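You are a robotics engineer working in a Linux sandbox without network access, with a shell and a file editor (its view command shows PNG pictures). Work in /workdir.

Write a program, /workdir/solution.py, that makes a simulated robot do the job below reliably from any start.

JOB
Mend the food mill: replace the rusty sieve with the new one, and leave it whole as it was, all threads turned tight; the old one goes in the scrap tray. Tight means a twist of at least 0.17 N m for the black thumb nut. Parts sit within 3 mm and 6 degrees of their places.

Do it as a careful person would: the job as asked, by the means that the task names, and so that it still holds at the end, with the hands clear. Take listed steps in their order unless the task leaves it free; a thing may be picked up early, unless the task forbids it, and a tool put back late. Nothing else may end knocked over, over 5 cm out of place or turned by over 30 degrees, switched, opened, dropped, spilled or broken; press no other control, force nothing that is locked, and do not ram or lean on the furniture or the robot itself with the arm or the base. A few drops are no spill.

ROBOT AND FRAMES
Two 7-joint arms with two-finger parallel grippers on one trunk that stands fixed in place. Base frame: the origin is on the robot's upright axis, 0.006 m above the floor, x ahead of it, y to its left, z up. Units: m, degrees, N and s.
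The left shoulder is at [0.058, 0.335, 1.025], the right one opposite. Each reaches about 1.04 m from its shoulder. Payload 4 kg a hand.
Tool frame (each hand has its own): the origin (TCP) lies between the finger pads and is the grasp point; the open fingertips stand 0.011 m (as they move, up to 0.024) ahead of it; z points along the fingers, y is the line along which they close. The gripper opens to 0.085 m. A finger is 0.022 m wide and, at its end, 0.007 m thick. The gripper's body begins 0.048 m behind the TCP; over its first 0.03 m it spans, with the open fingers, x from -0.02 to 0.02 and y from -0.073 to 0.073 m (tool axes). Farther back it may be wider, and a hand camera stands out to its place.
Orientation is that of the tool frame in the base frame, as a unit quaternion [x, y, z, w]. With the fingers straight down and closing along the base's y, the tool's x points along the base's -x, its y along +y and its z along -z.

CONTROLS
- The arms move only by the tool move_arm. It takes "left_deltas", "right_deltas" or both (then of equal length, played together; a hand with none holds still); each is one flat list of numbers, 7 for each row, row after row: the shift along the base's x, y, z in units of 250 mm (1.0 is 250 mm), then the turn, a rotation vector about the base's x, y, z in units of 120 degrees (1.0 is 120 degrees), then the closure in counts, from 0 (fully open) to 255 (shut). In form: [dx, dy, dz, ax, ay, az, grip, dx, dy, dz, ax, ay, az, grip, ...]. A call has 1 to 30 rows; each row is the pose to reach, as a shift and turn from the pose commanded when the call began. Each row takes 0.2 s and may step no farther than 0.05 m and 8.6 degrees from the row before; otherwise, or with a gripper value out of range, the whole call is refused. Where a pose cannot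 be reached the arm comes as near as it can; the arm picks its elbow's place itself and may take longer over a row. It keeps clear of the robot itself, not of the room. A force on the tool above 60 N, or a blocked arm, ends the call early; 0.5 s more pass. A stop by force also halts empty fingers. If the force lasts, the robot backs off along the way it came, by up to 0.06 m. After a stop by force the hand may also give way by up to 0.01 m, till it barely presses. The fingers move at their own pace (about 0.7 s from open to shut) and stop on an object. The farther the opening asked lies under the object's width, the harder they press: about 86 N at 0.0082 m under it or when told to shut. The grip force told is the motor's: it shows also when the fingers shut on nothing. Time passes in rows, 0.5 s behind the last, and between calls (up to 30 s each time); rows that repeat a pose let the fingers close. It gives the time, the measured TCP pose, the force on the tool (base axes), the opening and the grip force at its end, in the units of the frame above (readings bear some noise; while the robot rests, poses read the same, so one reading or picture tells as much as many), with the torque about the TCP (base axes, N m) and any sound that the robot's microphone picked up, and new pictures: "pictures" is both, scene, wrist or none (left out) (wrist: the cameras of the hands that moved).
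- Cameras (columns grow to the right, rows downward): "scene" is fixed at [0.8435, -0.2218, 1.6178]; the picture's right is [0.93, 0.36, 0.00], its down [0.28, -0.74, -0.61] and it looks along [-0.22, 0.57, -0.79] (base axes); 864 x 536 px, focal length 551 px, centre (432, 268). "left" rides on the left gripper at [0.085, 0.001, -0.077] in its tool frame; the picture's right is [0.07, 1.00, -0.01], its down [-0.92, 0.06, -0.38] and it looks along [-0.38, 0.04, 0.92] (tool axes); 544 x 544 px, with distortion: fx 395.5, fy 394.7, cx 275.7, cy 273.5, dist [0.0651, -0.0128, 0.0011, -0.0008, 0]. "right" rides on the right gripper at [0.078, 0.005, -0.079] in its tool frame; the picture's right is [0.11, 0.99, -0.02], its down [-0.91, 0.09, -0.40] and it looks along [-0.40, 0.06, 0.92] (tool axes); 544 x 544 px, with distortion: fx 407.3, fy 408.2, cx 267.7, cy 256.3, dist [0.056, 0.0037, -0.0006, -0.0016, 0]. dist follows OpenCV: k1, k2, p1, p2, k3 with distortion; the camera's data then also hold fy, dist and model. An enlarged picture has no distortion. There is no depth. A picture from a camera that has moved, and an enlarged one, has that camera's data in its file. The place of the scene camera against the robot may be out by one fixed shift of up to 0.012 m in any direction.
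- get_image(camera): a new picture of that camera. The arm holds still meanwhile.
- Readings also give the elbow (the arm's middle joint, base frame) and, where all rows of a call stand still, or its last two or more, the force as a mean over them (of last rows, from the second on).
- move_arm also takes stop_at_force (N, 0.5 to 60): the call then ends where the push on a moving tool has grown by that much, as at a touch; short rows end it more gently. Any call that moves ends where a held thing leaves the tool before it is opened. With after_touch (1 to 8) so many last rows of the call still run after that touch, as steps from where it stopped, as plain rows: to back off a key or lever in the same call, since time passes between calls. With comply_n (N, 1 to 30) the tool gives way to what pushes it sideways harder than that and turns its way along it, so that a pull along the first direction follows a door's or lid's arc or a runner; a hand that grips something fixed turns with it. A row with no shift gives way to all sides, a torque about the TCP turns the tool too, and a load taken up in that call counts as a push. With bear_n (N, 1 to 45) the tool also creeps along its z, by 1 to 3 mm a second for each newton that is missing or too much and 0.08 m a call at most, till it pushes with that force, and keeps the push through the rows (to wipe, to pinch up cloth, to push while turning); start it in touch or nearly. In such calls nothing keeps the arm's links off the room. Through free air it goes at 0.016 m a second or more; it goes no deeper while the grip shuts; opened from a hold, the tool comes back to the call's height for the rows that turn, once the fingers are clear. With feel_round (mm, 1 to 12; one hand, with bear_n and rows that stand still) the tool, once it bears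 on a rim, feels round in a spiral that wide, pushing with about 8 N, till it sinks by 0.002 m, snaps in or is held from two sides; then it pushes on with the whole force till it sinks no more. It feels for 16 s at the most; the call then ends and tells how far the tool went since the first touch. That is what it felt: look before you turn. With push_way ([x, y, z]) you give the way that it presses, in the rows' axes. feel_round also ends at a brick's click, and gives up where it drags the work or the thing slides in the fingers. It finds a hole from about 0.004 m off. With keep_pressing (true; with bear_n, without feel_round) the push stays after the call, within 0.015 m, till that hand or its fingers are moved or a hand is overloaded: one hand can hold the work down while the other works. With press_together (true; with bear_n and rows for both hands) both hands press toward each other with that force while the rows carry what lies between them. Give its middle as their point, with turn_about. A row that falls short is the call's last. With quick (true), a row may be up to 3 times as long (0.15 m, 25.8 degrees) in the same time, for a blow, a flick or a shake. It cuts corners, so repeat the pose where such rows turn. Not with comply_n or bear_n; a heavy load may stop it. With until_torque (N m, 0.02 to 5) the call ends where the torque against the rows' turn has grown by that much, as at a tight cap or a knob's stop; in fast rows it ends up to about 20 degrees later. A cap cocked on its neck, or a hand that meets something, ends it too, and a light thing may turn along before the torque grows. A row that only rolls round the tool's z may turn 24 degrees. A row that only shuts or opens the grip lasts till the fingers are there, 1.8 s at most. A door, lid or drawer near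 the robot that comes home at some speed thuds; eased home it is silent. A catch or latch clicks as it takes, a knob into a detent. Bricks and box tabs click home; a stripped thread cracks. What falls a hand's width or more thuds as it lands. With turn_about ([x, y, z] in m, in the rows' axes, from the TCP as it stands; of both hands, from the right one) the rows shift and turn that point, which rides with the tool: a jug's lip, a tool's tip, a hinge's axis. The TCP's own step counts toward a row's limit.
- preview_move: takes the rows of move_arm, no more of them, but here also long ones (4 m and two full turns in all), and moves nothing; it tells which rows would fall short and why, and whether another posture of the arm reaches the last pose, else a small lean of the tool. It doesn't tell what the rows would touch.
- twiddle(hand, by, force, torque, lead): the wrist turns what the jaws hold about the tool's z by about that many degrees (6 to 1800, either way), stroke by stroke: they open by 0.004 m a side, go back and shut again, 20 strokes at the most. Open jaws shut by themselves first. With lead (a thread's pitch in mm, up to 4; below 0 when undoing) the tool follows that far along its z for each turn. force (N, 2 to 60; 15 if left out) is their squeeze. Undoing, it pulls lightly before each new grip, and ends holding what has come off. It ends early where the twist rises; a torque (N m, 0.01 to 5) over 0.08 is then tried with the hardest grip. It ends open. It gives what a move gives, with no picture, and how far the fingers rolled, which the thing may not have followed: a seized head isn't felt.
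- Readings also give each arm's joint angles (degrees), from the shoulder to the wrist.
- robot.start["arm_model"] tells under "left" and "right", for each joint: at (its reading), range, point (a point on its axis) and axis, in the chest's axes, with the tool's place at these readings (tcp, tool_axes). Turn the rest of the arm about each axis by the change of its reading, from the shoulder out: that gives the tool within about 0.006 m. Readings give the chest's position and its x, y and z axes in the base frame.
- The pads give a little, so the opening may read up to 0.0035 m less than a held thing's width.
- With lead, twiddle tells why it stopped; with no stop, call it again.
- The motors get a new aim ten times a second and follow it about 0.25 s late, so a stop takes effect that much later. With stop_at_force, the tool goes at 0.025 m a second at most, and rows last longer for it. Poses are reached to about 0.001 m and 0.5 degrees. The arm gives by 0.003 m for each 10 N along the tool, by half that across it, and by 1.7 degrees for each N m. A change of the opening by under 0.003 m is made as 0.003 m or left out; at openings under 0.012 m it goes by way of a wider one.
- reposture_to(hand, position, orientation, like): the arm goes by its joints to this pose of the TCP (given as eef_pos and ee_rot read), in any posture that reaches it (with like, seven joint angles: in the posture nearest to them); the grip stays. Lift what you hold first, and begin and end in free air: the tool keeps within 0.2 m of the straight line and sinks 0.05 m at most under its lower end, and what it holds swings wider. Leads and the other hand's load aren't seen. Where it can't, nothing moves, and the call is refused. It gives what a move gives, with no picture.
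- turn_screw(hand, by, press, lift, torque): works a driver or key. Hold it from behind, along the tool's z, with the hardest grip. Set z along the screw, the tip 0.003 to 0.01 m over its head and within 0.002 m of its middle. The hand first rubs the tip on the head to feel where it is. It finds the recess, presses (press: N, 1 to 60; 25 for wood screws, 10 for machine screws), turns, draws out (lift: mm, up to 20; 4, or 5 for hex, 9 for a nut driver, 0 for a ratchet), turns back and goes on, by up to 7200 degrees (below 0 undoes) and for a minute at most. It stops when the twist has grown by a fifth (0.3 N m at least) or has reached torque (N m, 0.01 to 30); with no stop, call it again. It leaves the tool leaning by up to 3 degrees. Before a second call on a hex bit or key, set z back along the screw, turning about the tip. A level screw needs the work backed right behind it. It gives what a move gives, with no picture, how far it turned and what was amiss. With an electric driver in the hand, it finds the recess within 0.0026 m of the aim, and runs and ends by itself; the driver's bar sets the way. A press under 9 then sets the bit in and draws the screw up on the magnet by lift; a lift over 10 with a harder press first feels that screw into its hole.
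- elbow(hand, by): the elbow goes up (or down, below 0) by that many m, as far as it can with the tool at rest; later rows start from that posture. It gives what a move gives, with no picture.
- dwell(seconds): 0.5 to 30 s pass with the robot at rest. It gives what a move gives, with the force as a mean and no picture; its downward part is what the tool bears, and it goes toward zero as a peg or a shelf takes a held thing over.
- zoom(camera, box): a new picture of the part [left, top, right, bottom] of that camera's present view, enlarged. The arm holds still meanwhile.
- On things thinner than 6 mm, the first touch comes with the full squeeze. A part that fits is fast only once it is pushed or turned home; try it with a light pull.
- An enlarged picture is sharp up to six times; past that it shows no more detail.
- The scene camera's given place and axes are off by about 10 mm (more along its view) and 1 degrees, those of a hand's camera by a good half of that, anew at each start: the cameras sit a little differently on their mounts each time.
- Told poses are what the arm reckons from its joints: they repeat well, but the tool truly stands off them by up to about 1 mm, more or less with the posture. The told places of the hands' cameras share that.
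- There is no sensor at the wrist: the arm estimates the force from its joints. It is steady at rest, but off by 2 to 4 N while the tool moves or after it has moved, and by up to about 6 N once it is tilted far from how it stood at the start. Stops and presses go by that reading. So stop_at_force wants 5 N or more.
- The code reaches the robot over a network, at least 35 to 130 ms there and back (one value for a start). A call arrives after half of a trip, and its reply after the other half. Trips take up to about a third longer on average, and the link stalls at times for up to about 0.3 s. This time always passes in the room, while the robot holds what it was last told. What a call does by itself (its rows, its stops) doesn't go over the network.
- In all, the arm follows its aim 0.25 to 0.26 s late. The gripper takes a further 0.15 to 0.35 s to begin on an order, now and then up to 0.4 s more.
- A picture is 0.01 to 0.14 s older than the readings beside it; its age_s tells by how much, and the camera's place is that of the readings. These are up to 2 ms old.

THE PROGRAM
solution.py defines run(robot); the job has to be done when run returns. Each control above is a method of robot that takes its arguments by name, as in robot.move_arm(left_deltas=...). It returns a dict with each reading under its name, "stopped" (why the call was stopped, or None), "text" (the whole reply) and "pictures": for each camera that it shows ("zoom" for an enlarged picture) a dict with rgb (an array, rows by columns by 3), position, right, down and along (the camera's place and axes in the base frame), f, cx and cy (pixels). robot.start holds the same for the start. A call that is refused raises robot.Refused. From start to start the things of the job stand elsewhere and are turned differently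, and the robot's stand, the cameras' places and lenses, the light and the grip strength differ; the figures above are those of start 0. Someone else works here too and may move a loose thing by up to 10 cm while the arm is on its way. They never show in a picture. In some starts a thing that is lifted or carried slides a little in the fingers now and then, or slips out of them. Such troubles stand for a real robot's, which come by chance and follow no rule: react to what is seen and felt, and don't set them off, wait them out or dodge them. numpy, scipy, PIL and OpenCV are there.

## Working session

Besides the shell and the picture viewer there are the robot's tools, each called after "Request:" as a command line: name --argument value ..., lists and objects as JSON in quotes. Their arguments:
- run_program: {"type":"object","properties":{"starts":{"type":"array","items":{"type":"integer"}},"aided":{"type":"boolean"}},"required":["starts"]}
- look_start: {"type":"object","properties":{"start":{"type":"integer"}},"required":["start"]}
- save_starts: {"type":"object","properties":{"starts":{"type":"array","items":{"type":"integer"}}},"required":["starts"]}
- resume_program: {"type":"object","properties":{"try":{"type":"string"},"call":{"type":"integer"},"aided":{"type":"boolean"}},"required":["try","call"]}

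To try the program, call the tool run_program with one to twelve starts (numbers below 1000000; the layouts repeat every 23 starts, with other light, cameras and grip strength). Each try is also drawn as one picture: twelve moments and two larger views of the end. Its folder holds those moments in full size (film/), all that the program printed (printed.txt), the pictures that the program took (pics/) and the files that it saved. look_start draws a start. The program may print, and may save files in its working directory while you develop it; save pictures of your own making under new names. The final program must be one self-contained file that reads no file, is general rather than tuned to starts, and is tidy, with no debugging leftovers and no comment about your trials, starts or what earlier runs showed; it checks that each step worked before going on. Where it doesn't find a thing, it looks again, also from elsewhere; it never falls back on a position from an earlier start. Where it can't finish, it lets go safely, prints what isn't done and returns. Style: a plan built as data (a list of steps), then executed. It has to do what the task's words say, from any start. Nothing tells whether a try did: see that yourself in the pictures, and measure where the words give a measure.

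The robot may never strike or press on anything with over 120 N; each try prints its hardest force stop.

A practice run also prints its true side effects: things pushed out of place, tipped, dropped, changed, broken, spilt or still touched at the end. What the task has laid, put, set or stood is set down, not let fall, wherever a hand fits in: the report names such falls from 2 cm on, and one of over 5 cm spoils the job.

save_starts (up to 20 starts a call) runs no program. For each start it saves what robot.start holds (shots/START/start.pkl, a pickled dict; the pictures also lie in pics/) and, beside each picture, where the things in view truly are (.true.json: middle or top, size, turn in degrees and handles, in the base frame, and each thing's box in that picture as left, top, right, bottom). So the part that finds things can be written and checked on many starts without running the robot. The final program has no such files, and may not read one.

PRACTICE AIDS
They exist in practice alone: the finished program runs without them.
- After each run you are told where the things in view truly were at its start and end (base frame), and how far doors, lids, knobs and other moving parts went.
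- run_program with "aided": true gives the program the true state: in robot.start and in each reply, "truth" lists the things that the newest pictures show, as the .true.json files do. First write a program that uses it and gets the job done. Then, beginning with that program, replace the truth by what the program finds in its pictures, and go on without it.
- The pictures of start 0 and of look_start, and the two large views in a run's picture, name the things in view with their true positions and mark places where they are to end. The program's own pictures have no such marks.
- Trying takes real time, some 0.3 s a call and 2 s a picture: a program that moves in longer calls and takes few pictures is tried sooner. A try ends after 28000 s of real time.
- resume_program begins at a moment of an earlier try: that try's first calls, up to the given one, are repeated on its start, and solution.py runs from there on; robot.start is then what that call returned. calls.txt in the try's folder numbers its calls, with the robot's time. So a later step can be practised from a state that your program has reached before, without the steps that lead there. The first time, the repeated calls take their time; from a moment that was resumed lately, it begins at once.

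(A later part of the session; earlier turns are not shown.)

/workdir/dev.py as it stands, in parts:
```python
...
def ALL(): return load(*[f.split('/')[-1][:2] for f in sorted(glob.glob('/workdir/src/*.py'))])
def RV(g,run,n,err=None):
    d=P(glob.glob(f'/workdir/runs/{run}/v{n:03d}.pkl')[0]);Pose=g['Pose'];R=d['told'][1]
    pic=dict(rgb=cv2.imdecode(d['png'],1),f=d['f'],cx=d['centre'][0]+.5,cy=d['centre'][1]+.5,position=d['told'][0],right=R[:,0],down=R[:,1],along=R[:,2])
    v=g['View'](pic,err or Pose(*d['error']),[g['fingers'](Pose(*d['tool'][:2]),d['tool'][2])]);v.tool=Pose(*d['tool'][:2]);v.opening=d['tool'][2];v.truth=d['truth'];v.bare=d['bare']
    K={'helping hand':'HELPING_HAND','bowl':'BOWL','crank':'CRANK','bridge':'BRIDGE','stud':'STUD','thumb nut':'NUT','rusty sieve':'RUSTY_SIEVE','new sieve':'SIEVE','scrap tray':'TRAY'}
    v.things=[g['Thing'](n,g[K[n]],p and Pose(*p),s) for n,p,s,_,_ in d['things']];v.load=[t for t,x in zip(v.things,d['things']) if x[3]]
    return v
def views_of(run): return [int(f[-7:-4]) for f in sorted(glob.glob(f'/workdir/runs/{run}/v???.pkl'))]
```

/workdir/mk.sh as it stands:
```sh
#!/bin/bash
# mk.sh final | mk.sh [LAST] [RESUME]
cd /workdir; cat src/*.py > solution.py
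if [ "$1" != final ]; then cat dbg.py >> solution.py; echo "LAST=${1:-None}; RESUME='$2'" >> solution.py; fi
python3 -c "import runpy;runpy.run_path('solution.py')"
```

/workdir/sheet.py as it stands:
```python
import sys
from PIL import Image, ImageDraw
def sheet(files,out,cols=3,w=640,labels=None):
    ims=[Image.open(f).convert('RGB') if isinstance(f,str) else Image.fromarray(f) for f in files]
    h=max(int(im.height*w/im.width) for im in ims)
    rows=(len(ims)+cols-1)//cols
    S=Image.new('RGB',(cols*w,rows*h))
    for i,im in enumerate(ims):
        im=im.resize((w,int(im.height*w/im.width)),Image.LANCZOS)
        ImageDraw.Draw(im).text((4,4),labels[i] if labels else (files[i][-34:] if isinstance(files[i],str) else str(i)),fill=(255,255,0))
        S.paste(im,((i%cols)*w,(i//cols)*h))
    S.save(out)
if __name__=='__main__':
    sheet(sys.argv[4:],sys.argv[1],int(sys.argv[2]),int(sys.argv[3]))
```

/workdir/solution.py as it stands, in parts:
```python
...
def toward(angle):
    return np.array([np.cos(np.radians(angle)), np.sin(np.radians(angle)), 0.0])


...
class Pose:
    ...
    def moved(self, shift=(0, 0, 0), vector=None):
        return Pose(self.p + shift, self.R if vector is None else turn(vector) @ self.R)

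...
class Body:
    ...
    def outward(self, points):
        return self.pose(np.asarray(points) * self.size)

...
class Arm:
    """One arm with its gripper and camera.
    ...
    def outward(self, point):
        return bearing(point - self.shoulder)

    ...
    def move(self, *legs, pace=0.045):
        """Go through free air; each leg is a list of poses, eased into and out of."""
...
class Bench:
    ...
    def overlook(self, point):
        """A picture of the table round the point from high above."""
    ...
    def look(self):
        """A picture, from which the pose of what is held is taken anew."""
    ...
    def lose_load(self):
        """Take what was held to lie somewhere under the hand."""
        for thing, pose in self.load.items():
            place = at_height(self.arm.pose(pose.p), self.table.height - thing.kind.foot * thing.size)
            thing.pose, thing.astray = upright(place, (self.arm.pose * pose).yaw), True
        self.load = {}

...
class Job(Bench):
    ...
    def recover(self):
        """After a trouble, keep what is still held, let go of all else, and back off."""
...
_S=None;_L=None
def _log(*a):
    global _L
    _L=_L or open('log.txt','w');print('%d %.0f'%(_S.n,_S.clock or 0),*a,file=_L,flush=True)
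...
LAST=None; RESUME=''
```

Request:
run_program --starts '[117,119,122,123,124,126,128,129,130,134,135,136]' --aided true

```text
start 117: the program ran to its end; ended at 746 s after 311 calls; force stops 0; side effects: none; picture: runs/035_start117/film.png
truly, at the start (base frame, m): food mill bowl middle [0.671, 0.415, 0.761], turned -92.0 degrees; new sieve middle [0.865, 0.238, 0.724], turned 147.0 degrees; mill paddle middle [0.669, 0.359, 0.776], turned -92.0 degrees; blue mill bridge middle [0.669, 0.359, 0.796], turned -92.0 degrees; black thumb nut middle [0.567, 0.363, 0.811], turned -46.0 degrees; black thumb nut middle [0.771, 0.355, 0.81], turned 37.0 degrees; mill crank middle [0.668, 0.33, 0.822], turned -92.0 degrees; rusty sieve middle [0.669, 0.359, 0.744], turned -92.0 degrees; scrap top [0.9, 0.091, 0.716], turned -75.0 degrees; tablecloth clip middle [0.64, -0.218, 0.735], turned 32.0 degrees; magazine middle [0.777, -0.504, 0.788], turned 26.0 degrees; magazine middle [0.778, -0.491, 0.778], turned 45.0 degrees; magazine middle [0.781, -0.511, 0.798], turned 29.0 degrees; magazine middle [0.779, -0.491, 0.768], turned 20.0 degrees; magazine middle [0.79, -0.505, 0.758], turned 24.0 degrees
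truly, at the end (base frame, m): food mill bowl middle [0.669, 0.414, 0.761], turned -92.0 degrees; new sieve middle [0.666, 0.359, 0.744], turned 38.0 degrees; mill paddle middle [0.666, 0.359, 0.776], turned -92.0 degrees; blue mill bridge middle [0.667, 0.359, 0.796], turned -92.0 degrees; black thumb nut middle [0.565, 0.362, 0.81], turned -74.0 degrees; black thumb nut middle [0.769, 0.355, 0.81], turned 103.0 degrees; mill crank middle [0.665, 0.33, 0.822], turned -92.0 degrees; rusty sieve middle [0.901, 0.093, 0.728], turned 8.0 degrees; scrap top [0.9, 0.091, 0.716], turned -75.0 degrees
The mill is mended.

start 119: the program ran to its end; ended at 749 s after 318 calls; force stops 0; side effects: none; picture: runs/035_start119/film.png
truly, at the start (base frame, m): food mill bowl middle [0.64, 0.483, 0.765], turned -38.0 degrees; new sieve middle [0.834, 0.307, 0.728], turned 34.0 degrees; mill paddle middle [0.684, 0.449, 0.779], turned -38.0 degrees; blue mill bridge middle [0.684, 0.449, 0.798], turned -38.0 degrees; black thumb nut middle [0.621, 0.37, 0.814], turned 24.0 degrees; black thumb nut middle [0.746, 0.528, 0.813], turned 83.0 degrees; mill crank middle [0.707, 0.431, 0.825], turned -38.0 degrees; rusty sieve middle [0.684, 0.449, 0.747], turned -38.0 degrees; scrap top [0.93, 0.048, 0.721], turned -68.0 degrees; tablecloth clip middle [0.668, -0.227, 0.739], turned 32.0 degrees; magazine middle [0.804, -0.501, 0.782], turned 45.0 degrees; magazine middle [0.803, -0.514, 0.792], turned 26.0 degrees; magazine middle [0.807, -0.521, 0.802], turned 29.0 degrees; magazine middle [0.805, -0.501, 0.772], turned 19.0 degrees; magazine middle [0.816, -0.515, 0.762], turned 23.0 degrees
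truly, at the end (base frame, m): food mill bowl middle [0.638, 0.484, 0.765], turned -38.0 degrees; new sieve middle [0.683, 0.451, 0.747], turned -16.0 degrees; mill paddle middle [0.683, 0.45, 0.779], turned -32.0 degrees; blue mill bridge middle [0.682, 0.45, 0.798], turned -38.0 degrees; black thumb nut middle [0.62, 0.37, 0.813], turned 137.0 degrees; black thumb nut middle [0.743, 0.53, 0.813], turned -20.0 degrees; mill crank middle [0.707, 0.435, 0.825], turned -32.0 degrees; rusty sieve middle [0.93, 0.048, 0.732], turned -2.0 degrees; scrap top [0.93, 0.048, 0.721], turned -68.0 degrees
The mill is mended.

start 122: the program ran to its end; ended at 776 s after 333 calls; force stops 0; side effects: none; picture: runs/035_start122/film.png
truly, at the start (base frame, m): food mill bowl middle [0.522, 0.619, 0.764], turned 8.0 degrees; new sieve middle [0.76, 0.403, 0.728], turned 60.0 degrees; mill paddle middle [0.576, 0.626, 0.778], turned 8.0 degrees; blue mill bridge middle [0.576, 0.626, 0.797], turned 8.0 degrees; black thumb nut middle [0.589, 0.528, 0.811], turned 111.0 degrees; black thumb nut middle [0.563, 0.725, 0.811], turned 8.0 degrees; mill crank middle [0.604, 0.63, 0.823], turned 8.0 degrees; rusty sieve middle [0.576, 0.626, 0.747], turned 8.0 degrees; scrap top [0.821, 0.219, 0.72], turned -44.0 degrees; tablecloth clip middle [0.633, -0.122, 0.739], turned 42.0 degrees
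truly, at the end (base frame, m): food mill bowl middle [0.522, 0.619, 0.764], turned 8.0 degrees; new sieve middle [0.576, 0.627, 0.747], turned 44.0 degrees; mill paddle middle [0.575, 0.626, 0.778], turned 8.0 degrees; blue mill bridge middle [0.576, 0.627, 0.797], turned 8.0 degrees; black thumb nut middle [0.59, 0.529, 0.811], turned 101.0 degrees; black thumb nut middle [0.562, 0.725, 0.811], turned 11.0 degrees; mill crank middle [0.603, 0.63, 0.823], turned 8.0 degrees; rusty sieve middle [0.821, 0.219, 0.732], turned 8.0 degrees; scrap top [0.821, 0.219, 0.72], turned -44.0 degrees
The mill is mended.

start 123: the program ran to its end; ended at 821 s after 352 calls; force stops 0; side effects: none; picture: runs/035_start123/film.png
truly, at the start (base frame, m): food mill bowl middle [0.602, 0.541, 0.77], turned -37.0 degrees; new sieve middle [0.793, 0.368, 0.732], turned 150.0 degrees; mill paddle middle [0.648, 0.507, 0.784], turned -37.0 degrees; blue mill bridge middle [0.648, 0.507, 0.805], turned -37.0 degrees; black thumb nut middle [0.584, 0.424, 0.821], turned -86.0 degrees; black thumb nut middle [0.711, 0.59, 0.82], turned 61.0 degrees; mill crank middle [0.672, 0.488, 0.832], turned -37.0 degrees; rusty sieve middle [0.648, 0.507, 0.752], turned -37.0 degrees; scrap top [0.952, 0.095, 0.724], turned -56.0 degrees; tablecloth clip middle [0.695, -0.182, 0.742], turned 35.0 degrees; magazine middle [0.845, -0.461, 0.795], turned 29.0 degrees; magazine middle [0.845, -0.448, 0.785], turned 48.0 degrees; magazine middle [0.849, -0.469, 0.805], turned 32.0 degrees; magazine middle [0.846, -0.449, 0.775], turned 22.0 degrees; magazine middle [0.858, -0.462, 0.765], turned 26.0 degrees
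truly, at the end (base frame, m): food mill bowl middle [0.597, 0.539, 0.77], turned -36.0 degrees; new sieve middle [0.643, 0.506, 0.752], turned 90.0 degrees; mill paddle middle [0.643, 0.506, 0.784], turned -36.0 degrees; blue mill bridge middle [0.643, 0.505, 0.804], turned -36.0 degrees; black thumb nut middle [0.581, 0.421, 0.819], turned 150.0 degrees; black thumb nut middle [0.705, 0.589, 0.819], turned -165.0 degrees; mill crank middle [0.667, 0.488, 0.832], turned -36.0 degrees; rusty sieve middle [0.953, 0.096, 0.736], turned 4.0 degrees; scrap top [0.952, 0.095, 0.724], turned -56.0 degrees
The mill is mended.

start 124: the program ran to its end; ended at 890 s after 360 calls; force stops 0; side effects: none; picture: runs/035_start124/film.png
truly, at the start (base frame, m): food mill bowl middle [0.617, 0.602, 0.777], turned -33.0 degrees; new sieve middle [0.719, 0.34, 0.741], turned -36.0 degrees; mill paddle middle [0.662, 0.572, 0.79], turned -33.0 degrees; blue mill bridge middle [0.662, 0.572, 0.809], turned -33.0 degrees; black thumb nut middle [0.608, 0.49, 0.824], turned 127.0 degrees; black thumb nut middle [0.717, 0.654, 0.825], turned 54.0 degrees; mill crank middle [0.686, 0.557, 0.835], turned -33.0 degrees; rusty sieve middle [0.662, 0.572, 0.76], turned -33.0 degrees; scrap top [0.897, 0.104, 0.734], turned -57.0 degrees; tablecloth clip middle [0.64, -0.183, 0.752], turned 35.0 degrees
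truly, at the end (base frame, m): food mill bowl middle [0.615, 0.604, 0.777], turned -32.0 degrees; new sieve middle [0.659, 0.575, 0.76], turned -86.0 degrees; mill paddle middle [0.659, 0.574, 0.79], turned -34.0 degrees; blue mill bridge middle [0.66, 0.575, 0.809], turned -32.0 degrees; black thumb nut middle [0.608, 0.492, 0.824], turned 119.0 degrees; black thumb nut middle [0.713, 0.659, 0.824], turned 134.0 degrees; mill crank middle [0.683, 0.558, 0.835], turned -34.0 degrees; rusty sieve middle [0.897, 0.105, 0.745], turned 2.0 degrees; scrap top [0.897, 0.104, 0.734], turned -57.0 degrees
The mill is mended.

start 126: the program ran to its end; ended at 750 s after 323 calls; force stops 0; side effects: none; picture: runs/035_start126/film.png
truly, at the start (base frame, m): food mill bowl middle [0.597, 0.624, 0.763], turned -28.0 degrees; new sieve middle [0.698, 0.347, 0.726], turned 14.0 degrees; mill paddle middle [0.646, 0.598, 0.777], turned -28.0 degrees; blue mill bridge middle [0.646, 0.598, 0.797], turned -28.0 degrees; black thumb nut middle [0.598, 0.508, 0.813], turned -45.0 degrees; black thumb nut middle [0.695, 0.688, 0.812], turned -28.0 degrees; mill crank middle [0.672, 0.584, 0.824], turned -28.0 degrees; rusty sieve middle [0.646, 0.598, 0.746], turned -28.0 degrees; scrap top [0.845, 0.232, 0.719], turned -48.0 degrees; tablecloth clip middle [0.645, -0.08, 0.737], turned 43.0 degrees
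truly, at the end (base frame, m): food mill bowl middle [0.596, 0.623, 0.763], turned -28.0 degrees; new sieve middle [0.645, 0.597, 0.746], turned -34.0 degrees; mill paddle middle [0.644, 0.597, 0.777], turned -28.0 degrees; blue mill bridge middle [0.644, 0.597, 0.797], turned -28.0 degrees; black thumb nut middle [0.597, 0.507, 0.812], turned 174.0 degrees; black thumb nut middle [0.693, 0.687, 0.812], turned 104.0 degrees; mill crank middle [0.67, 0.583, 0.824], turned -28.0 degrees; rusty sieve middle [0.843, 0.24, 0.73], turned 11.0 degrees; scrap top [0.845, 0.232, 0.719], turned -48.0 degrees; leaflet middle [0.987, 0.51, 0.84], turned -50.0 degrees
The mill is mended.

start 128: the program ran to its end; ended at 809 s after 341 calls; force stops 0; side effects: none; picture: runs/035_start128/film.png
truly, at the start (base frame, m): food mill bowl middle [0.494, 0.579, 0.772], turned -29.0 degrees; new sieve middle [0.822, 0.449, 0.736], turned 137.0 degrees; mill paddle middle [0.542, 0.553, 0.786], turned -29.0 degrees; blue mill bridge middle [0.542, 0.553, 0.805], turned -29.0 degrees; black thumb nut middle [0.494, 0.465, 0.821], turned -132.0 degrees; black thumb nut middle [0.589, 0.64, 0.821], turned 148.0 degrees; mill crank middle [0.567, 0.539, 0.832], turned -29.0 degrees; rusty sieve middle [0.542, 0.553, 0.755], turned -29.0 degrees; scrap top [0.746, 0.274, 0.729], turned -126.0 degrees; tablecloth clip middle [0.666, -0.098, 0.747], turned 43.0 degrees
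truly, at the end (base frame, m): food mill bowl middle [0.492, 0.579, 0.772], turned -28.0 degrees; new sieve middle [0.539, 0.553, 0.755], turned 81.0 degrees; mill paddle middle [0.539, 0.553, 0.786], turned -29.0 degrees; blue mill bridge middle [0.539, 0.553, 0.805], turned -28.0 degrees; black thumb nut middle [0.493, 0.466, 0.82], turned 30.0 degrees; black thumb nut middle [0.587, 0.641, 0.82], turned -24.0 degrees; mill crank middle [0.564, 0.54, 0.832], turned -29.0 degrees; rusty sieve middle [0.745, 0.273, 0.74], turned 15.0 degrees; scrap top [0.746, 0.274, 0.729], turned -126.0 degrees
The mill is mended.

start 129: the program ran to its end; ended at 921 s after 373 calls; force stops 0; side effects: none; picture: runs/035_start129/film.png
truly, at the start (base frame, m): food mill bowl middle [0.506, 0.605, 0.759], turned -22.0 degrees; new sieve middle [0.66, 0.405, 0.722], turned -39.0 degrees; mill paddle middle [0.558, 0.583, 0.773], turned -22.0 degrees; blue mill bridge middle [0.557, 0.584, 0.793], turned -22.0 degrees; black thumb nut middle [0.519, 0.49, 0.807], turned -22.0 degrees; black thumb nut middle [0.596, 0.678, 0.809], turned -88.0 degrees; mill crank middle [0.585, 0.573, 0.82], turned -22.0 degrees; rusty sieve middle [0.557, 0.584, 0.742], turned -22.0 degrees; scrap top [0.816, 0.359, 0.714], turned -29.0 degrees; tablecloth clip middle [0.675, -0.015, 0.733], turned 51.0 degrees
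truly, at the end (base frame, m): food mill bowl middle [0.503, 0.604, 0.759], turned -21.0 degrees; new sieve middle [0.555, 0.583, 0.742], turned -87.0 degrees; mill paddle middle [0.555, 0.583, 0.773], turned -22.0 degrees; blue mill bridge middle [0.555, 0.583, 0.793], turned -21.0 degrees; black thumb nut middle [0.518, 0.489, 0.807], turned 169.0 degrees; black thumb nut middle [0.591, 0.679, 0.807], turned 16.0 degrees; mill crank middle [0.582, 0.572, 0.82], turned -22.0 degrees; rusty sieve middle [0.817, 0.36, 0.726], turned 21.0 degrees; scrap top [0.816, 0.359, 0.714], turned -29.0 degrees
The mill is mended.

start 130: the program ran to its end; ended at 652 s after 250 calls; force stops 0; side effects: fm bowl hangs over the edge; picture: runs/035_start130/film.png
truly, at the start (base frame, m): food mill bowl middle [0.553, 0.522, 0.764], turned -69.0 degrees; new sieve middle [0.728, 0.333, 0.728], turned -150.0 degrees; mill paddle middle [0.572, 0.471, 0.778], turned -69.0 degrees; blue mill bridge middle [0.572, 0.471, 0.797], turned -69.0 degrees; black thumb nut middle [0.479, 0.436, 0.811], turned -69.0 degrees; black thumb nut middle [0.665, 0.507, 0.812], turned -129.0 degrees; mill crank middle [0.582, 0.445, 0.823], turned -69.0 degrees; rusty sieve middle [0.572, 0.471, 0.747], turned -69.0 degrees; scrap top [0.818, 0.204, 0.721], turned -48.0 degrees; tablecloth clip middle [0.62, -0.126, 0.739], turned 41.0 degrees
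truly, at the end (base frame, m): food mill bowl middle [0.528, 0.438, 0.764], turned 38.0 degrees; new sieve middle [0.728, 0.333, 0.728], turned -150.0 degrees; mill paddle middle [0.565, 0.463, 0.787], turned 46.0 degrees; blue mill bridge middle [0.571, 0.465, 0.805], turned 53.0 degrees; black thumb nut middle [0.652, 0.681, 0.726], turned 130.0 degrees; black thumb nut middle [0.422, 0.651, 0.726], turned 168.0 degrees; mill crank middle [0.598, 0.485, 0.823], turned 46.0 degrees; rusty sieve middle [0.571, 0.471, 0.747], turned 39.0 degrees; scrap top [0.818, 0.204, 0.721], turned -48.0 degrees
Trouble: stopped in row 4 (left hand): the held thing left the tool; the commanded pose is now the measured one
Trouble: the crank is not to be seen
Trouble: the crank is not to be seen
Trouble: the crank is not to be seen
Trouble: the crank is not to be seen
Trouble: the crank is not to be seen
Not done: lift out the crank, bridge and paddle; put the rusty sieve in the scrap tray; lay the new sieve in the bowl; put back the crank, bridge and paddle; hold the mill by its handle again; screw the second thumb nut tight; screw the first thumb nut tight; let go of the handle again; turn the mill back as it stood; stand clear

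start 134: the program ran to its end; ended at 838 s after 359 calls; force stops 0; side effects: none; picture: runs/035_start134/film.png
truly, at the start (base frame, m): food mill bowl middle [0.543, 0.658, 0.772], turned -14.0 degrees; new sieve middle [0.687, 0.332, 0.736], turned -134.0 degrees; mill paddle middle [0.596, 0.644, 0.786], turned -14.0 degrees; blue mill bridge middle [0.596, 0.644, 0.805], turned -14.0 degrees; black thumb nut middle [0.571, 0.547, 0.821], turned 21.0 degrees; black thumb nut middle [0.621, 0.741, 0.82], turned -158.0 degrees; mill crank middle [0.624, 0.637, 0.832], turned -14.0 degrees; rusty sieve middle [0.596, 0.644, 0.755], turned -14.0 degrees; scrap top [0.841, 0.172, 0.728], turned -33.0 degrees
truly, at the end (base frame, m): food mill bowl middle [0.535, 0.658, 0.772], turned -13.0 degrees; new sieve middle [0.587, 0.646, 0.755], turned -164.0 degrees; mill paddle middle [0.588, 0.646, 0.786], turned -14.0 degrees; blue mill bridge middle [0.589, 0.646, 0.805], turned -13.0 degrees; black thumb nut middle [0.566, 0.548, 0.82], turned 42.0 degrees; black thumb nut middle [0.61, 0.744, 0.82], turned 132.0 degrees; mill crank middle [0.616, 0.639, 0.832], turned -14.0 degrees; rusty sieve middle [0.841, 0.172, 0.74], turned 5.0 degrees; scrap top [0.841, 0.172, 0.728], turned -33.0 degrees
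The mill is mended.

start 135: the program ran to its end; ended at 956 s after 386 calls; force stops 0; side effects: none; picture: runs/035_start135/film.png
truly, at the start (base frame, m): food mill bowl middle [0.525, 0.587, 0.761], turned -21.0 degrees; new sieve middle [0.719, 0.429, 0.725], turned -149.0 degrees; mill paddle middle [0.577, 0.567, 0.775], turned -21.0 degrees; blue mill bridge middle [0.576, 0.567, 0.795], turned -21.0 degrees; black thumb nut middle [0.54, 0.474, 0.809], turned -21.0 degrees; black thumb nut middle [0.612, 0.661, 0.809], turned -21.0 degrees; mill crank middle [0.603, 0.557, 0.821], turned -21.0 degrees; rusty sieve middle [0.576, 0.567, 0.744], turned -21.0 degrees; scrap top [0.828, 0.269, 0.718], turned -48.0 degrees; tablecloth clip middle [0.637, -0.082, 0.736], turned 43.0 degrees
truly, at the end (base frame, m): food mill bowl middle [0.521, 0.588, 0.761], turned -20.0 degrees; new sieve middle [0.571, 0.569, 0.744], turned 164.0 degrees; mill paddle middle [0.571, 0.569, 0.775], turned -20.0 degrees; blue mill bridge middle [0.572, 0.569, 0.795], turned -20.0 degrees; black thumb nut middle [0.538, 0.475, 0.809], turned 141.0 degrees; black thumb nut middle [0.607, 0.664, 0.809], turned 157.0 degrees; mill crank middle [0.598, 0.559, 0.821], turned -20.0 degrees; rusty sieve middle [0.829, 0.267, 0.729], turned 13.0 degrees; scrap top [0.828, 0.269, 0.718], turned -48.0 degrees; leaflet middle [0.982, 0.509, 0.851], turned -48.0 degrees
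The mill is mended.

start 136: the program ran to its end; ended at 956 s after 407 calls; force stops 0; side effects: none; picture: runs/035_start136/film.png
truly, at the start (base frame, m): food mill bowl middle [0.605, 0.499, 0.766], turned -87.0 degrees; new sieve middle [0.73, 0.215, 0.73], turned -57.0 degrees; mill paddle middle [0.608, 0.445, 0.78], turned -87.0 degrees; blue mill bridge middle [0.608, 0.446, 0.799], turned -87.0 degrees; black thumb nut middle [0.509, 0.44, 0.813], turned 48.0 degrees; black thumb nut middle [0.706, 0.451, 0.813], turned -87.0 degrees; mill crank middle [0.609, 0.417, 0.825], turned -87.0 degrees; rusty sieve middle [0.608, 0.446, 0.749], turned -87.0 degrees; scrap top [0.848, 0.091, 0.723], turned -62.0 degrees
truly, at the end (base frame, m): food mill bowl middle [0.601, 0.502, 0.766], turned -85.0 degrees; new sieve middle [0.606, 0.449, 0.749], turned -151.0 degrees; mill paddle middle [0.606, 0.448, 0.78], turned -83.0 degrees; blue mill bridge middle [0.606, 0.448, 0.799], turned -86.0 degrees; black thumb nut middle [0.507, 0.44, 0.813], turned 49.0 degrees; black thumb nut middle [0.703, 0.456, 0.813], turned -76.0 degrees; mill crank middle [0.609, 0.42, 0.825], turned -83.0 degrees; rusty sieve middle [0.844, 0.089, 0.734], turned 0.0 degrees; scrap top [0.848, 0.091, 0.723], turned -62.0 degrees
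Trouble: stopped in row 21 (left hand): the held thing left the tool; the commanded pose is now the measured one
Trouble: the rusty sieve does not lie in the scrap tray
Trouble: stopped in row 7 (left hand): the held thing left the tool; the commanded pose is now the measured one
The mill is mended.
```

```bash
cd /workdir && python3 sm.py 035 | cut -c1-300; grep -B14 -A10 -m1 "TROUBLE" runs/035_start130/log.txt | sed 's/ j\[.*//' | cut -c1-170
```

```text
035_start117 tw 0.02 .00 .24 .25 .37 | 0.04 .04 .34 | h 0.2---+ 0.7--+ -1.2 0.2 F7@69l/s4 ev  low 
035_start119 tw .05 .01 .24 .56 | .02 .05 .48 | h 0.1----+ 1.1---+ 0.2 -1.3 F6@113l/s5 ev  low 175r.54
035_start122 tw .00 0.02 .41 | 0.08 .02 .44 | h -0.1---+ 0.5----+ -0.4 0.1 F6@65l/s4 ev 165/s8?scrap 168/s8?scrap 170/s8?scrap 189/s8?rusty low 
035_start123 tw .06 .02 .04 .08 .02 .28 .68 | .03 .01 .02 0.07 .11 0.01 .34 | h -0.1----+ 0.9---+ 0.1 -1.4 F5@123l/s5 ev  low 
035_start124 tw .00 0.03 .04 .01 .47 | 0.01 .01 .01 0.02 0.02 .54 | h 0.8-----+ 0.3-----+ -1.5 0.2 F12@127l/s5 ev  low 
035_start126 tw 0.01 0.01 0.01 .45 | 0.03 0.23 .13 .39 | h -0.3---+ 0.8---+ -0.3 0.1 F9@63l/s4 ev 169/s8?rusty low 163r.48 183n.54
035_start128 tw 0.02 0.03 0.01 0.04 .01 .40 | .05 0.02 0.05 0.01 .02 .36 | h 1.1----+ 1.5-----+ -0.0 0.1 F6@60l/s4 ev  low 
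035_start129 tw 0.01 0.01 .00 0.02 .02 .41 | .00 .01 .07 0.02 0.02 .15 .15 .18 .37 | h 1.8-----+ -1.5------+ -0.4 0.1 F7@44l/s4 ev  low 
035_start130 tw  h 0.5---+ -0.1---+ F6@64l/s4 ev 150/s7! 156/s7?crank 158/s7?crank 160/s7?crank 162/s7?crank 164/s7?crank 166/s7?crank 168/s7?crank 170/s7?crank 170/s7! 175/s7?crank 177/s7?crank 179/s7?crank 181/s7?crank low 134t.39
035_start134 tw 0.02 .00 .02 0.01 .39 | 0.01 .00 0.12 .17 .03 .54 | h 0.1---+ 0.5---+ 0.9 0.3 F6@67l/s4 ev 159/s8?scrap 162/s8?scrap 164/s8?scrap 166/s8?scrap 168/s8?scrap 170/s8?scrap low 
035_start135 tw 0.01 .02 0.04 0.02 .07 .00 .06 .48 | 0.10 0.05 0.03 0.01 .01 .42 | h 0.0------+ 1.0-------+ -1.4 -0.1 F6@155l/s5 ev  low 211r.55 219n.47
035_start136 tw .12 .02 0.01 .06 .01 .37 | .06 0.01 0.07 0.03 .29 | h -0.2-----+ 0.0-----+ -1.4 -1.4 F9@226l/s8 ev 92/s4! 199/s8?rusty 206/s8! 213/s8?rusty 230/s8?rusty 278/s12! low 98t.56 219r.53 224r.47 284t.56
145 348   view
145 348   seen bowl (570.2 472.5 716.7) yaw 38.2 tilt 0.0 size 0.946 share 0.84
145 348   seen bridge (569.6 472.5 716.6) yaw 38.6 tilt 0.0 size 0.946 share 0.77 err(-0.4 0.5 0.0) true yaw 39.0 tilt 0
145 348   seen stud (508.7 550.6 716.7) yaw 38.2 tilt 0.0 size 0.946 share 0.28
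145 348   seen stud (631.7 394.5 716.7) yaw 38.2 tilt 0.0 size 0.946 share 0.33
145 348   seen crank (569.8 473.3 716.7) yaw 37.8 tilt 0.3 size 0.946 share 0.86 err(-0.3 0.5 0.4) true yaw 38.0 tilt 0
146 352     move 3 l p(564.6 471.8 856.7) e(-0.4 0.1 -0.4) r0.3 F[1, -3, 1] Tz0.29 w35.2 g0
147 354     feel 9 l p(565.0 471.7 833.2) e(-0.0 0.0 0.1) r0.4 F[1, -2, 3] Tz0.19 w35.2 g0
148 356     grip 1 l p(564.8 471.9 833.2) e(-0.2 0.2 0.1) r0.3 F[0, -2, 3] Tz0.21 w22.7 g96
148 356   held crank (-3.7 0.4 26.4) [ 0.346  0.    -0.938]
148 356   held bridge (-10.4 0.8 42.7) [ 0.342 -0.003 -0.94 ]
149 357     move 5 l p(564.7 471.4 873.0) e(-0.3 -0.3 -0.1) r0.4 F[0, -1, -1] Tz0.07 w22.7 g96
150 359     !! move_arm stopped in row 4 (left hand): the held thing left the tool; the commanded pose is now the measured one
150 359     move 23 l p(564.7 472.6 918.5) e(0.0 0.0 0.0) r0.0 F[-1, -1, -1] Tz0.10 w0.0 g55
150 359 TROUBLE stopped in row 4 (left hand): the held thing left the tool; the commanded pose is now the measured one
151 360     grip 1 l p(564.7 472.7 918.3) e(0.0 0.1 -0.2) r0.0 F[-1, -1, -1] Tz0.15 w10.9 g0
152 361     move 4 l p(564.9 473.0 948.5) e(0.2 0.4 0.0) r0.0 F[0, -1, -1] Tz0.04 w10.9 g0
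152 361 STEP 7 lift out the crank, bridge and paddle real 711
153 363     grip 1 l p(565.0 473.0 948.5) e(0.3 0.4 0.0) r0.0 F[0, -1, -1] Tz0.04 w33.9 g0
154 364     grip 1 l p(565.0 473.0 948.5) e(0.3 0.4 0.0) r0.0 F[0, -1, -1] Tz0.06 w85.1 g0
155 366     move 4 l p(534.9 463.2 1058.7) e(0.1 -0.0 0.5) r0.5 F[0, -2, 0] Tz0.15 w84.8 g0
156 366   view
156 366   NOT SIGHTED crank
157 370     move 6 l p(556.6 666.0 1057.5) e(-0.3 0.8 -0.7) r0.2 F[1, -2, -2] Tz0.26 w84.8 g0
158 370   view
```

```bash
cd /workdir && python3 - <<'E'
from dev import *
G=ALL()
v=RV(G,'035_start130',156)
for t in v.truth: print({k:t[k] for k in t if k in('name','centre','yaw','tilt','size')})
sheet([v.rgb[100:460,90:450],cv2.cvtColor(cv2.imread(sorted(glob.glob('runs/035_start130/film/*'))[-1]),cv2.COLOR_BGR2RGB)],'v/a.jpg',2,600,['156','end'])
E
ls runs/035_start130/film/
```

```text
{'name': 'food mill bowl', 'centre': [0.528, 0.438, 0.764], 'size': [0.285, 0.225, 0.095], 'yaw': 38.0, 'tilt': 0}
{'name': 'new sieve', 'centre': [0.728, 0.333, 0.728], 'size': [0.098, 0.098, 0.023], 'yaw': -150.0, 'tilt': 0}
{'name': 'mill paddle', 'centre': [0.565, 0.463, 0.787], 'size': [0.089, 0.089, 0.078], 'yaw': 46.0, 'tilt': 19}
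{'name': 'blue mill bridge', 'centre': [0.571, 0.465, 0.805], 'size': [0.021, 0.225, 0.009], 'yaw': 53.0, 'tilt': 13}
{'name': 'black thumb nut', 'centre': [0.652, 0.681, 0.726], 'size': [0.025, 0.025, 0.019], 'yaw': 130.0, 'tilt': 0}
{'name': 'black thumb nut', 'centre': [0.422, 0.651, 0.726], 'size': [0.025, 0.025, 0.019], 'yaw': 168.0, 'tilt': 0}
{'name': 'mill crank', 'centre': [0.598, 0.485, 0.823], 'size': [0.079, 0.023, 0.04], 'yaw': 46.0, 'tilt': 19}
{'name': 'rusty sieve', 'centre': [0.571, 0.471, 0.747], 'size': [0.098, 0.098, 0.023], 'yaw': 39.0, 'tilt': 0}
{'name': 'scrap', 'size': [0.146, 0.146], 'yaw': -48.0}
00_0s.png
01_23s.png
02_51s.png
03_91s.png
04_116s.png
05_154s.png
06_193s.png
07_243s.png
08_308s.png
09_433s.png
10_542s.png
11_652s.png
```

View /workdir/v/a.jpg

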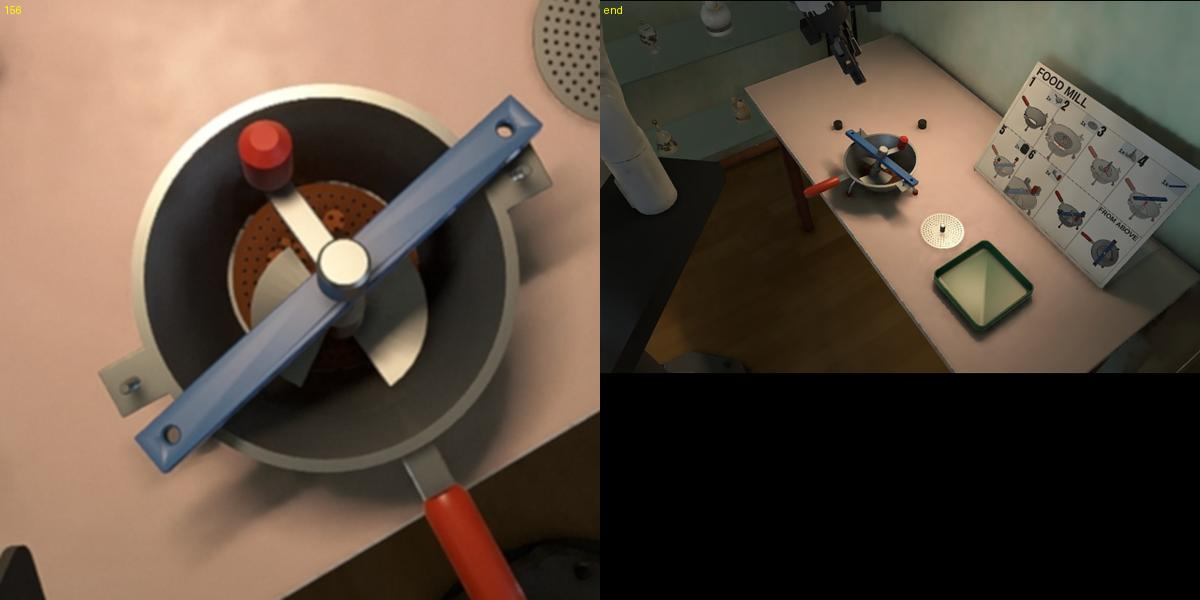

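```bash
cd /workdir && grep STEP runs/035_start130/log.txt | head -9; grep STEP runs/035_start128/log.txt | sed -n 8,13p; cat > exp3.py <<'E'
# drop experiment: lets go of the load at a share of its next travel, as the queue file says
_q=open('/workdir/queue.txt').read().split('\n');open('/workdir/queue.txt','w').write('\n'.join(_q[1:]))
_w=_q[0].split();RESUME=_w[0];LAST=int(_w[1]);_F=[float(_w[2])];_GO=len(_w)>3
_send=Arm.send
def _drop_send(s,poses,**k):
    j=_S.job
    if _F and j.load and len(poses)>10:
        f=_F.pop();_send(s,poses[:max(1,int(f*len(poses)))],**k);a=s.asked
        s.asked=s.opening+0.02;_send(s,[s.aim]);_log('DROPPED',f)
        if not _GO:
            j.lose_load();j.recover();p=s.aim.p.copy();j.overlook(p);h=s.outward(p);t=s.aim
            for d in (90,-90): s.move([t.moved(0.09*toward(h+d)-0.06*toward(h))]);j.look()
            print([(x['name'],x['centre'],x['yaw'],x['tilt']) for x in _S.truth if 'tilt' in x and x['tilt']>2])
            raise SystemError('done')
        s.reply['stopped']='the held thing left the tool';return False
    return _send(s,poses,**k)
Arm.send=_drop_send
traceback.format_exc=(lambda f:lambda:'' if 'SystemError' in f() else f())(traceback.format_exc)
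E
./mk.sh None; cat exp3.py >> solution.py; for f in 0.3 0.38 0.46 0.55 0.7; do echo "035_start130/state7.pkl 8 $f"; done > queue.txt
```

```text
0 0 STEP 0 find the mill real 0
10 38 STEP 1 turn the mill's handle to the robot real 44
21 60 STEP 2 find the new sieve and the scrap tray real 79
28 78 STEP 3 hold the mill by its handle real 103
37 99 STEP 4 take off the first thumb nut real 122
87 212 STEP 5 take off the second thumb nut real 409
140 338 STEP 6 let go of the handle real 690
142 344 STEP 7 lift out the crank, bridge and paddle real 695
152 361 STEP 7 lift out the crank, bridge and paddle real 711
148 352 STEP 7 lift out the crank, bridge and paddle real 682
163 377 STEP 8 put the rusty sieve in the scrap tray real 707
180 408 STEP 9 lay the new sieve in the bowl real 733
193 430 STEP 10 put back the crank, bridge and paddle real 751
205 455 STEP 11 hold the mill by its handle again real 774
214 470 STEP 12 screw the second thumb nut tight real 787
```

Request:
resume_program --try "035_start130" --call 142 --aided true

```text
start 130: the program ran to its end; ended at 369 s after 18 calls; force stops 0; side effects: fm bowl hangs over the edge; picture: runs/036_start130/film.png
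truly, at the start (base frame, m): food mill bowl middle [0.553, 0.522, 0.764], turned -69.0 degrees; new sieve middle [0.728, 0.333, 0.728], turned -150.0 degrees; mill paddle middle [0.572, 0.471, 0.778], turned -69.0 degrees; blue mill bridge middle [0.572, 0.471, 0.797], turned -69.0 degrees; black thumb nut middle [0.479, 0.436, 0.811], turned -69.0 degrees; black thumb nut middle [0.665, 0.507, 0.812], turned -129.0 degrees; mill crank middle [0.582, 0.445, 0.823], turned -69.0 degrees; rusty sieve middle [0.572, 0.471, 0.747], turned -69.0 degrees; scrap top [0.818, 0.204, 0.721], turned -48.0 degrees; tablecloth clip middle [0.62, -0.126, 0.739], turned 41.0 degrees
truly, at the end (base frame, m): food mill bowl middle [0.528, 0.438, 0.764], turned 38.0 degrees; new sieve middle [0.728, 0.333, 0.728], turned -150.0 degrees; mill paddle middle [0.578, 0.479, 0.799], turned 40.0 degrees; blue mill bridge middle [0.586, 0.484, 0.814], turned 56.0 degrees; black thumb nut middle [0.652, 0.681, 0.726], turned 130.0 degrees; black thumb nut middle [0.422, 0.651, 0.726], turned 168.0 degrees; mill crank middle [0.616, 0.507, 0.825], turned 40.0 degrees; rusty sieve middle [0.569, 0.472, 0.747], turned 38.0 degrees; scrap top [0.818, 0.204, 0.721], turned -48.0 degrees
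[('mill paddle', [0.578, 0.479, 0.799], 40.0, 29), ('blue mill bridge', [0.586, 0.484, 0.814], 56.0, 29), ('mill crank', [0.616, 0.507, 0.825], 40.0, 29)]
```

```bash
cd /workdir && grep -E "left the tool|DROPPED" runs/036_start130/log.txt | cut -c1-100; for f in 0.2 0.34 0.42 0.5 0.6 0.75; do echo "035_start128/state7.pkl 8 $f"; done > queue.txt
```

```text
150 359     !! move_arm stopped in row 4 (left hand): the held thing left the tool; the commanded po
151 360 DROPPED 0.3
```

Request:
resume_program --try "035_start128" --call 148 --aided true

```text
start 128: the program ran to its end; ended at 378 s after 18 calls; force stops 0; side effects: fm bowl hangs over the edge; fm crank was dropped, not set down; picture: runs/037_start128/film.png
truly, at the start (base frame, m): food mill bowl middle [0.494, 0.579, 0.772], turned -29.0 degrees; new sieve middle [0.822, 0.449, 0.736], turned 137.0 degrees; mill paddle middle [0.542, 0.553, 0.786], turned -29.0 degrees; blue mill bridge middle [0.542, 0.553, 0.805], turned -29.0 degrees; black thumb nut middle [0.494, 0.465, 0.821], turned -132.0 degrees; black thumb nut middle [0.589, 0.64, 0.821], turned 148.0 degrees; mill crank middle [0.567, 0.539, 0.832], turned -29.0 degrees; rusty sieve middle [0.542, 0.553, 0.755], turned -29.0 degrees; scrap top [0.746, 0.274, 0.729], turned -126.0 degrees; tablecloth clip middle [0.666, -0.098, 0.747], turned 43.0 degrees
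truly, at the end (base frame, m): food mill bowl middle [0.503, 0.515, 0.772], turned 45.0 degrees; new sieve middle [0.822, 0.449, 0.736], turned 137.0 degrees; mill paddle middle [0.548, 0.579, 0.799], turned 44.0 degrees; blue mill bridge middle [0.55, 0.587, 0.816], turned 52.0 degrees; black thumb nut middle [0.611, 0.742, 0.734], turned 18.0 degrees; black thumb nut middle [0.492, 0.772, 0.734], turned -44.0 degrees; mill crank middle [0.57, 0.616, 0.83], turned 44.0 degrees; rusty sieve middle [0.542, 0.552, 0.755], turned 44.0 degrees; scrap top [0.746, 0.274, 0.729], turned -126.0 degrees; scrap tray middle [0.746, 0.274, 0.735], turned -126.0 degrees
[('mill paddle', [0.548, 0.579, 0.799], 44.0, 26), ('blue mill bridge', [0.55, 0.587, 0.816], 52.0, 24), ('mill crank', [0.57, 0.616, 0.83], 44.0, 26)]
```

Request:
resume_program --try "035_start128" --call 148 --aided true

```text
start 128: the program ran to its end; ended at 379 s after 18 calls; force stops 0; side effects: fm bowl hangs over the edge; fm crank was dropped, not set down; picture: runs/038_start128/film.png
truly, at the start (base frame, m): food mill bowl middle [0.494, 0.579, 0.772], turned -29.0 degrees; new sieve middle [0.822, 0.449, 0.736], turned 137.0 degrees; mill paddle middle [0.542, 0.553, 0.786], turned -29.0 degrees; blue mill bridge middle [0.542, 0.553, 0.805], turned -29.0 degrees; black thumb nut middle [0.494, 0.465, 0.821], turned -132.0 degrees; black thumb nut middle [0.589, 0.64, 0.821], turned 148.0 degrees; mill crank middle [0.567, 0.539, 0.832], turned -29.0 degrees; rusty sieve middle [0.542, 0.553, 0.755], turned -29.0 degrees; scrap top [0.746, 0.274, 0.729], turned -126.0 degrees; tablecloth clip middle [0.666, -0.098, 0.747], turned 43.0 degrees
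truly, at the end (base frame, m): food mill bowl middle [0.503, 0.515, 0.772], turned 45.0 degrees; new sieve middle [0.822, 0.449, 0.736], turned 137.0 degrees; mill paddle middle [0.534, 0.726, 0.755], turned -16.0 degrees; blue mill bridge middle [0.54, 0.744, 0.745], turned -106.0 degrees; black thumb nut middle [0.664, 0.767, 0.734], turned 24.0 degrees; black thumb nut middle [0.493, 0.787, 0.734], turned -64.0 degrees; mill crank middle [0.574, 0.757, 0.738], turned -16.0 degrees; rusty sieve middle [0.542, 0.553, 0.755], turned 44.0 degrees; scrap top [0.746, 0.274, 0.729], turned -126.0 degrees
[('mill paddle', [0.534, 0.726, 0.755], -16.0, 116), ('blue mill bridge', [0.54, 0.744, 0.745], -106.0, 116), ('mill crank', [0.574, 0.757, 0.738], -16.0, 116)]
```

Request:
resume_program --try "035_start128" --call 148 --aided true

```text
start 128: the program ran to its end; ended at 379 s after 18 calls; force stops 0; side effects: fm bowl hangs over the edge; fm crank was dropped, not set down; picture: runs/039_start128/film.png
truly, at the start (base frame, m): food mill bowl middle [0.494, 0.579, 0.772], turned -29.0 degrees; new sieve middle [0.822, 0.449, 0.736], turned 137.0 degrees; mill paddle middle [0.542, 0.553, 0.786], turned -29.0 degrees; blue mill bridge middle [0.542, 0.553, 0.805], turned -29.0 degrees; black thumb nut middle [0.494, 0.465, 0.821], turned -132.0 degrees; black thumb nut middle [0.589, 0.64, 0.821], turned 148.0 degrees; mill crank middle [0.567, 0.539, 0.832], turned -29.0 degrees; rusty sieve middle [0.542, 0.553, 0.755], turned -29.0 degrees; scrap top [0.746, 0.274, 0.729], turned -126.0 degrees; tablecloth clip middle [0.666, -0.098, 0.747], turned 43.0 degrees
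truly, at the end (base frame, m): food mill bowl middle [0.503, 0.514, 0.772], turned 45.0 degrees; new sieve middle [0.822, 0.449, 0.736], turned 137.0 degrees; mill paddle middle [0.531, 0.692, 0.764], turned 52.0 degrees; blue mill bridge middle [0.532, 0.691, 0.782], turned 57.0 degrees; black thumb nut middle [0.611, 0.742, 0.734], turned 18.0 degrees; black thumb nut middle [0.492, 0.772, 0.734], turned -44.0 degrees; mill crank middle [0.549, 0.714, 0.81], turned 52.0 degrees; rusty sieve middle [0.541, 0.553, 0.755], turned 45.0 degrees; scrap top [0.746, 0.274, 0.729], turned -126.0 degrees
[]
```

Request:
resume_program --try "035_start128" --call 148 --aided true

```text
start 128: the program ran to its end; ended at 379 s after 18 calls; force stops 0; side effects: fm bowl hangs over the edge; fm crank was dropped, not set down; picture: runs/040_start128/film.png
truly, at the start (base frame, m): food mill bowl middle [0.494, 0.579, 0.772], turned -29.0 degrees; new sieve middle [0.822, 0.449, 0.736], turned 137.0 degrees; mill paddle middle [0.542, 0.553, 0.786], turned -29.0 degrees; blue mill bridge middle [0.542, 0.553, 0.805], turned -29.0 degrees; black thumb nut middle [0.494, 0.465, 0.821], turned -132.0 degrees; black thumb nut middle [0.589, 0.64, 0.821], turned 148.0 degrees; mill crank middle [0.567, 0.539, 0.832], turned -29.0 degrees; rusty sieve middle [0.542, 0.553, 0.755], turned -29.0 degrees; scrap top [0.746, 0.274, 0.729], turned -126.0 degrees; tablecloth clip middle [0.666, -0.098, 0.747], turned 43.0 degrees
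truly, at the end (base frame, m): food mill bowl middle [0.503, 0.515, 0.772], turned 45.0 degrees; new sieve middle [0.822, 0.449, 0.736], turned 137.0 degrees; mill paddle middle [0.531, 0.711, 0.764], turned 43.0 degrees; blue mill bridge middle [0.531, 0.711, 0.782], turned 54.0 degrees; black thumb nut middle [0.611, 0.742, 0.734], turned 18.0 degrees; black thumb nut middle [0.492, 0.772, 0.734], turned -44.0 degrees; mill crank middle [0.551, 0.73, 0.81], turned 43.0 degrees; rusty sieve middle [0.542, 0.553, 0.755], turned 44.0 degrees; scrap top [0.746, 0.274, 0.729], turned -126.0 degrees
[]
```

Request:
resume_program --try "035_start128" --call 148 --aided true

```text
start 128: the program ran to its end; ended at 381 s after 18 calls; force stops 0; side effects: fm bowl hangs over the edge; fm paddle was dropped, not set down; picture: runs/041_start128/film.png
truly, at the start (base frame, m): food mill bowl middle [0.494, 0.579, 0.772], turned -29.0 degrees; new sieve middle [0.822, 0.449, 0.736], turned 137.0 degrees; mill paddle middle [0.542, 0.553, 0.786], turned -29.0 degrees; blue mill bridge middle [0.542, 0.553, 0.805], turned -29.0 degrees; black thumb nut middle [0.494, 0.465, 0.821], turned -132.0 degrees; black thumb nut middle [0.589, 0.64, 0.821], turned 148.0 degrees; mill crank middle [0.567, 0.539, 0.832], turned -29.0 degrees; rusty sieve middle [0.542, 0.553, 0.755], turned -29.0 degrees; scrap top [0.746, 0.274, 0.729], turned -126.0 degrees; tablecloth clip middle [0.666, -0.098, 0.747], turned 43.0 degrees
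truly, at the end (base frame, m): food mill bowl middle [0.503, 0.515, 0.772], turned 45.0 degrees; new sieve middle [0.822, 0.449, 0.736], turned 137.0 degrees; mill paddle middle [0.536, 0.759, 0.764], turned 23.0 degrees; blue mill bridge middle [0.536, 0.759, 0.782], turned 48.0 degrees; black thumb nut middle [0.611, 0.742, 0.734], turned 18.0 degrees; black thumb nut middle [0.492, 0.772, 0.734], turned -44.0 degrees; mill crank middle [0.562, 0.77, 0.81], turned 23.0 degrees; rusty sieve middle [0.542, 0.553, 0.755], turned 44.0 degrees; scrap top [0.746, 0.274, 0.729], turned -126.0 degrees
[]
```

Request:
resume_program --try "035_start128" --call 148 --aided true

```text
start 128: the program ran to its end; ended at 381 s after 18 calls; force stops 0; side effects: fm bowl hangs over the edge; fm crank was dropped, not set down; picture: runs/042_start128/film.png
truly, at the start (base frame, m): food mill bowl middle [0.494, 0.579, 0.772], turned -29.0 degrees; new sieve middle [0.822, 0.449, 0.736], turned 137.0 degrees; mill paddle middle [0.542, 0.553, 0.786], turned -29.0 degrees; blue mill bridge middle [0.542, 0.553, 0.805], turned -29.0 degrees; black thumb nut middle [0.494, 0.465, 0.821], turned -132.0 degrees; black thumb nut middle [0.589, 0.64, 0.821], turned 148.0 degrees; mill crank middle [0.567, 0.539, 0.832], turned -29.0 degrees; rusty sieve middle [0.542, 0.553, 0.755], turned -29.0 degrees; scrap top [0.746, 0.274, 0.729], turned -126.0 degrees; tablecloth clip middle [0.666, -0.098, 0.747], turned 43.0 degrees
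truly, at the end (base frame, m): food mill bowl middle [0.503, 0.515, 0.772], turned 45.0 degrees; new sieve middle [0.822, 0.449, 0.736], turned 137.0 degrees; mill paddle middle [0.531, 0.845, 0.764], turned 50.0 degrees; blue mill bridge middle [0.531, 0.845, 0.782], turned 58.0 degrees; black thumb nut middle [0.611, 0.742, 0.734], turned 18.0 degrees; black thumb nut middle [0.492, 0.772, 0.734], turned -44.0 degrees; mill crank middle [0.549, 0.867, 0.81], turned 50.0 degrees; rusty sieve middle [0.542, 0.553, 0.755], turned 44.0 degrees; scrap top [0.746, 0.274, 0.729], turned -126.0 degrees
[]
```

```bash
cd /workdir && python3 - <<'E'
from dev import *
G=ALL();ims=[];lab=[]
for r in ['036_start130']+['0%d_start128'%i for i in (37,38,39,41)]:
    n=views_of(r);ims.append(RV(G,r,n[-3]).rgb);lab.append(r+' '+str(n[-3:]))
ims.append(RV(G,'038_start128',views_of('038_start128')[-2]).rgb);lab.append('038 second')
sheet(ims,'v/a.jpg',3,420,lab)
E
```

```text
(no output)
```

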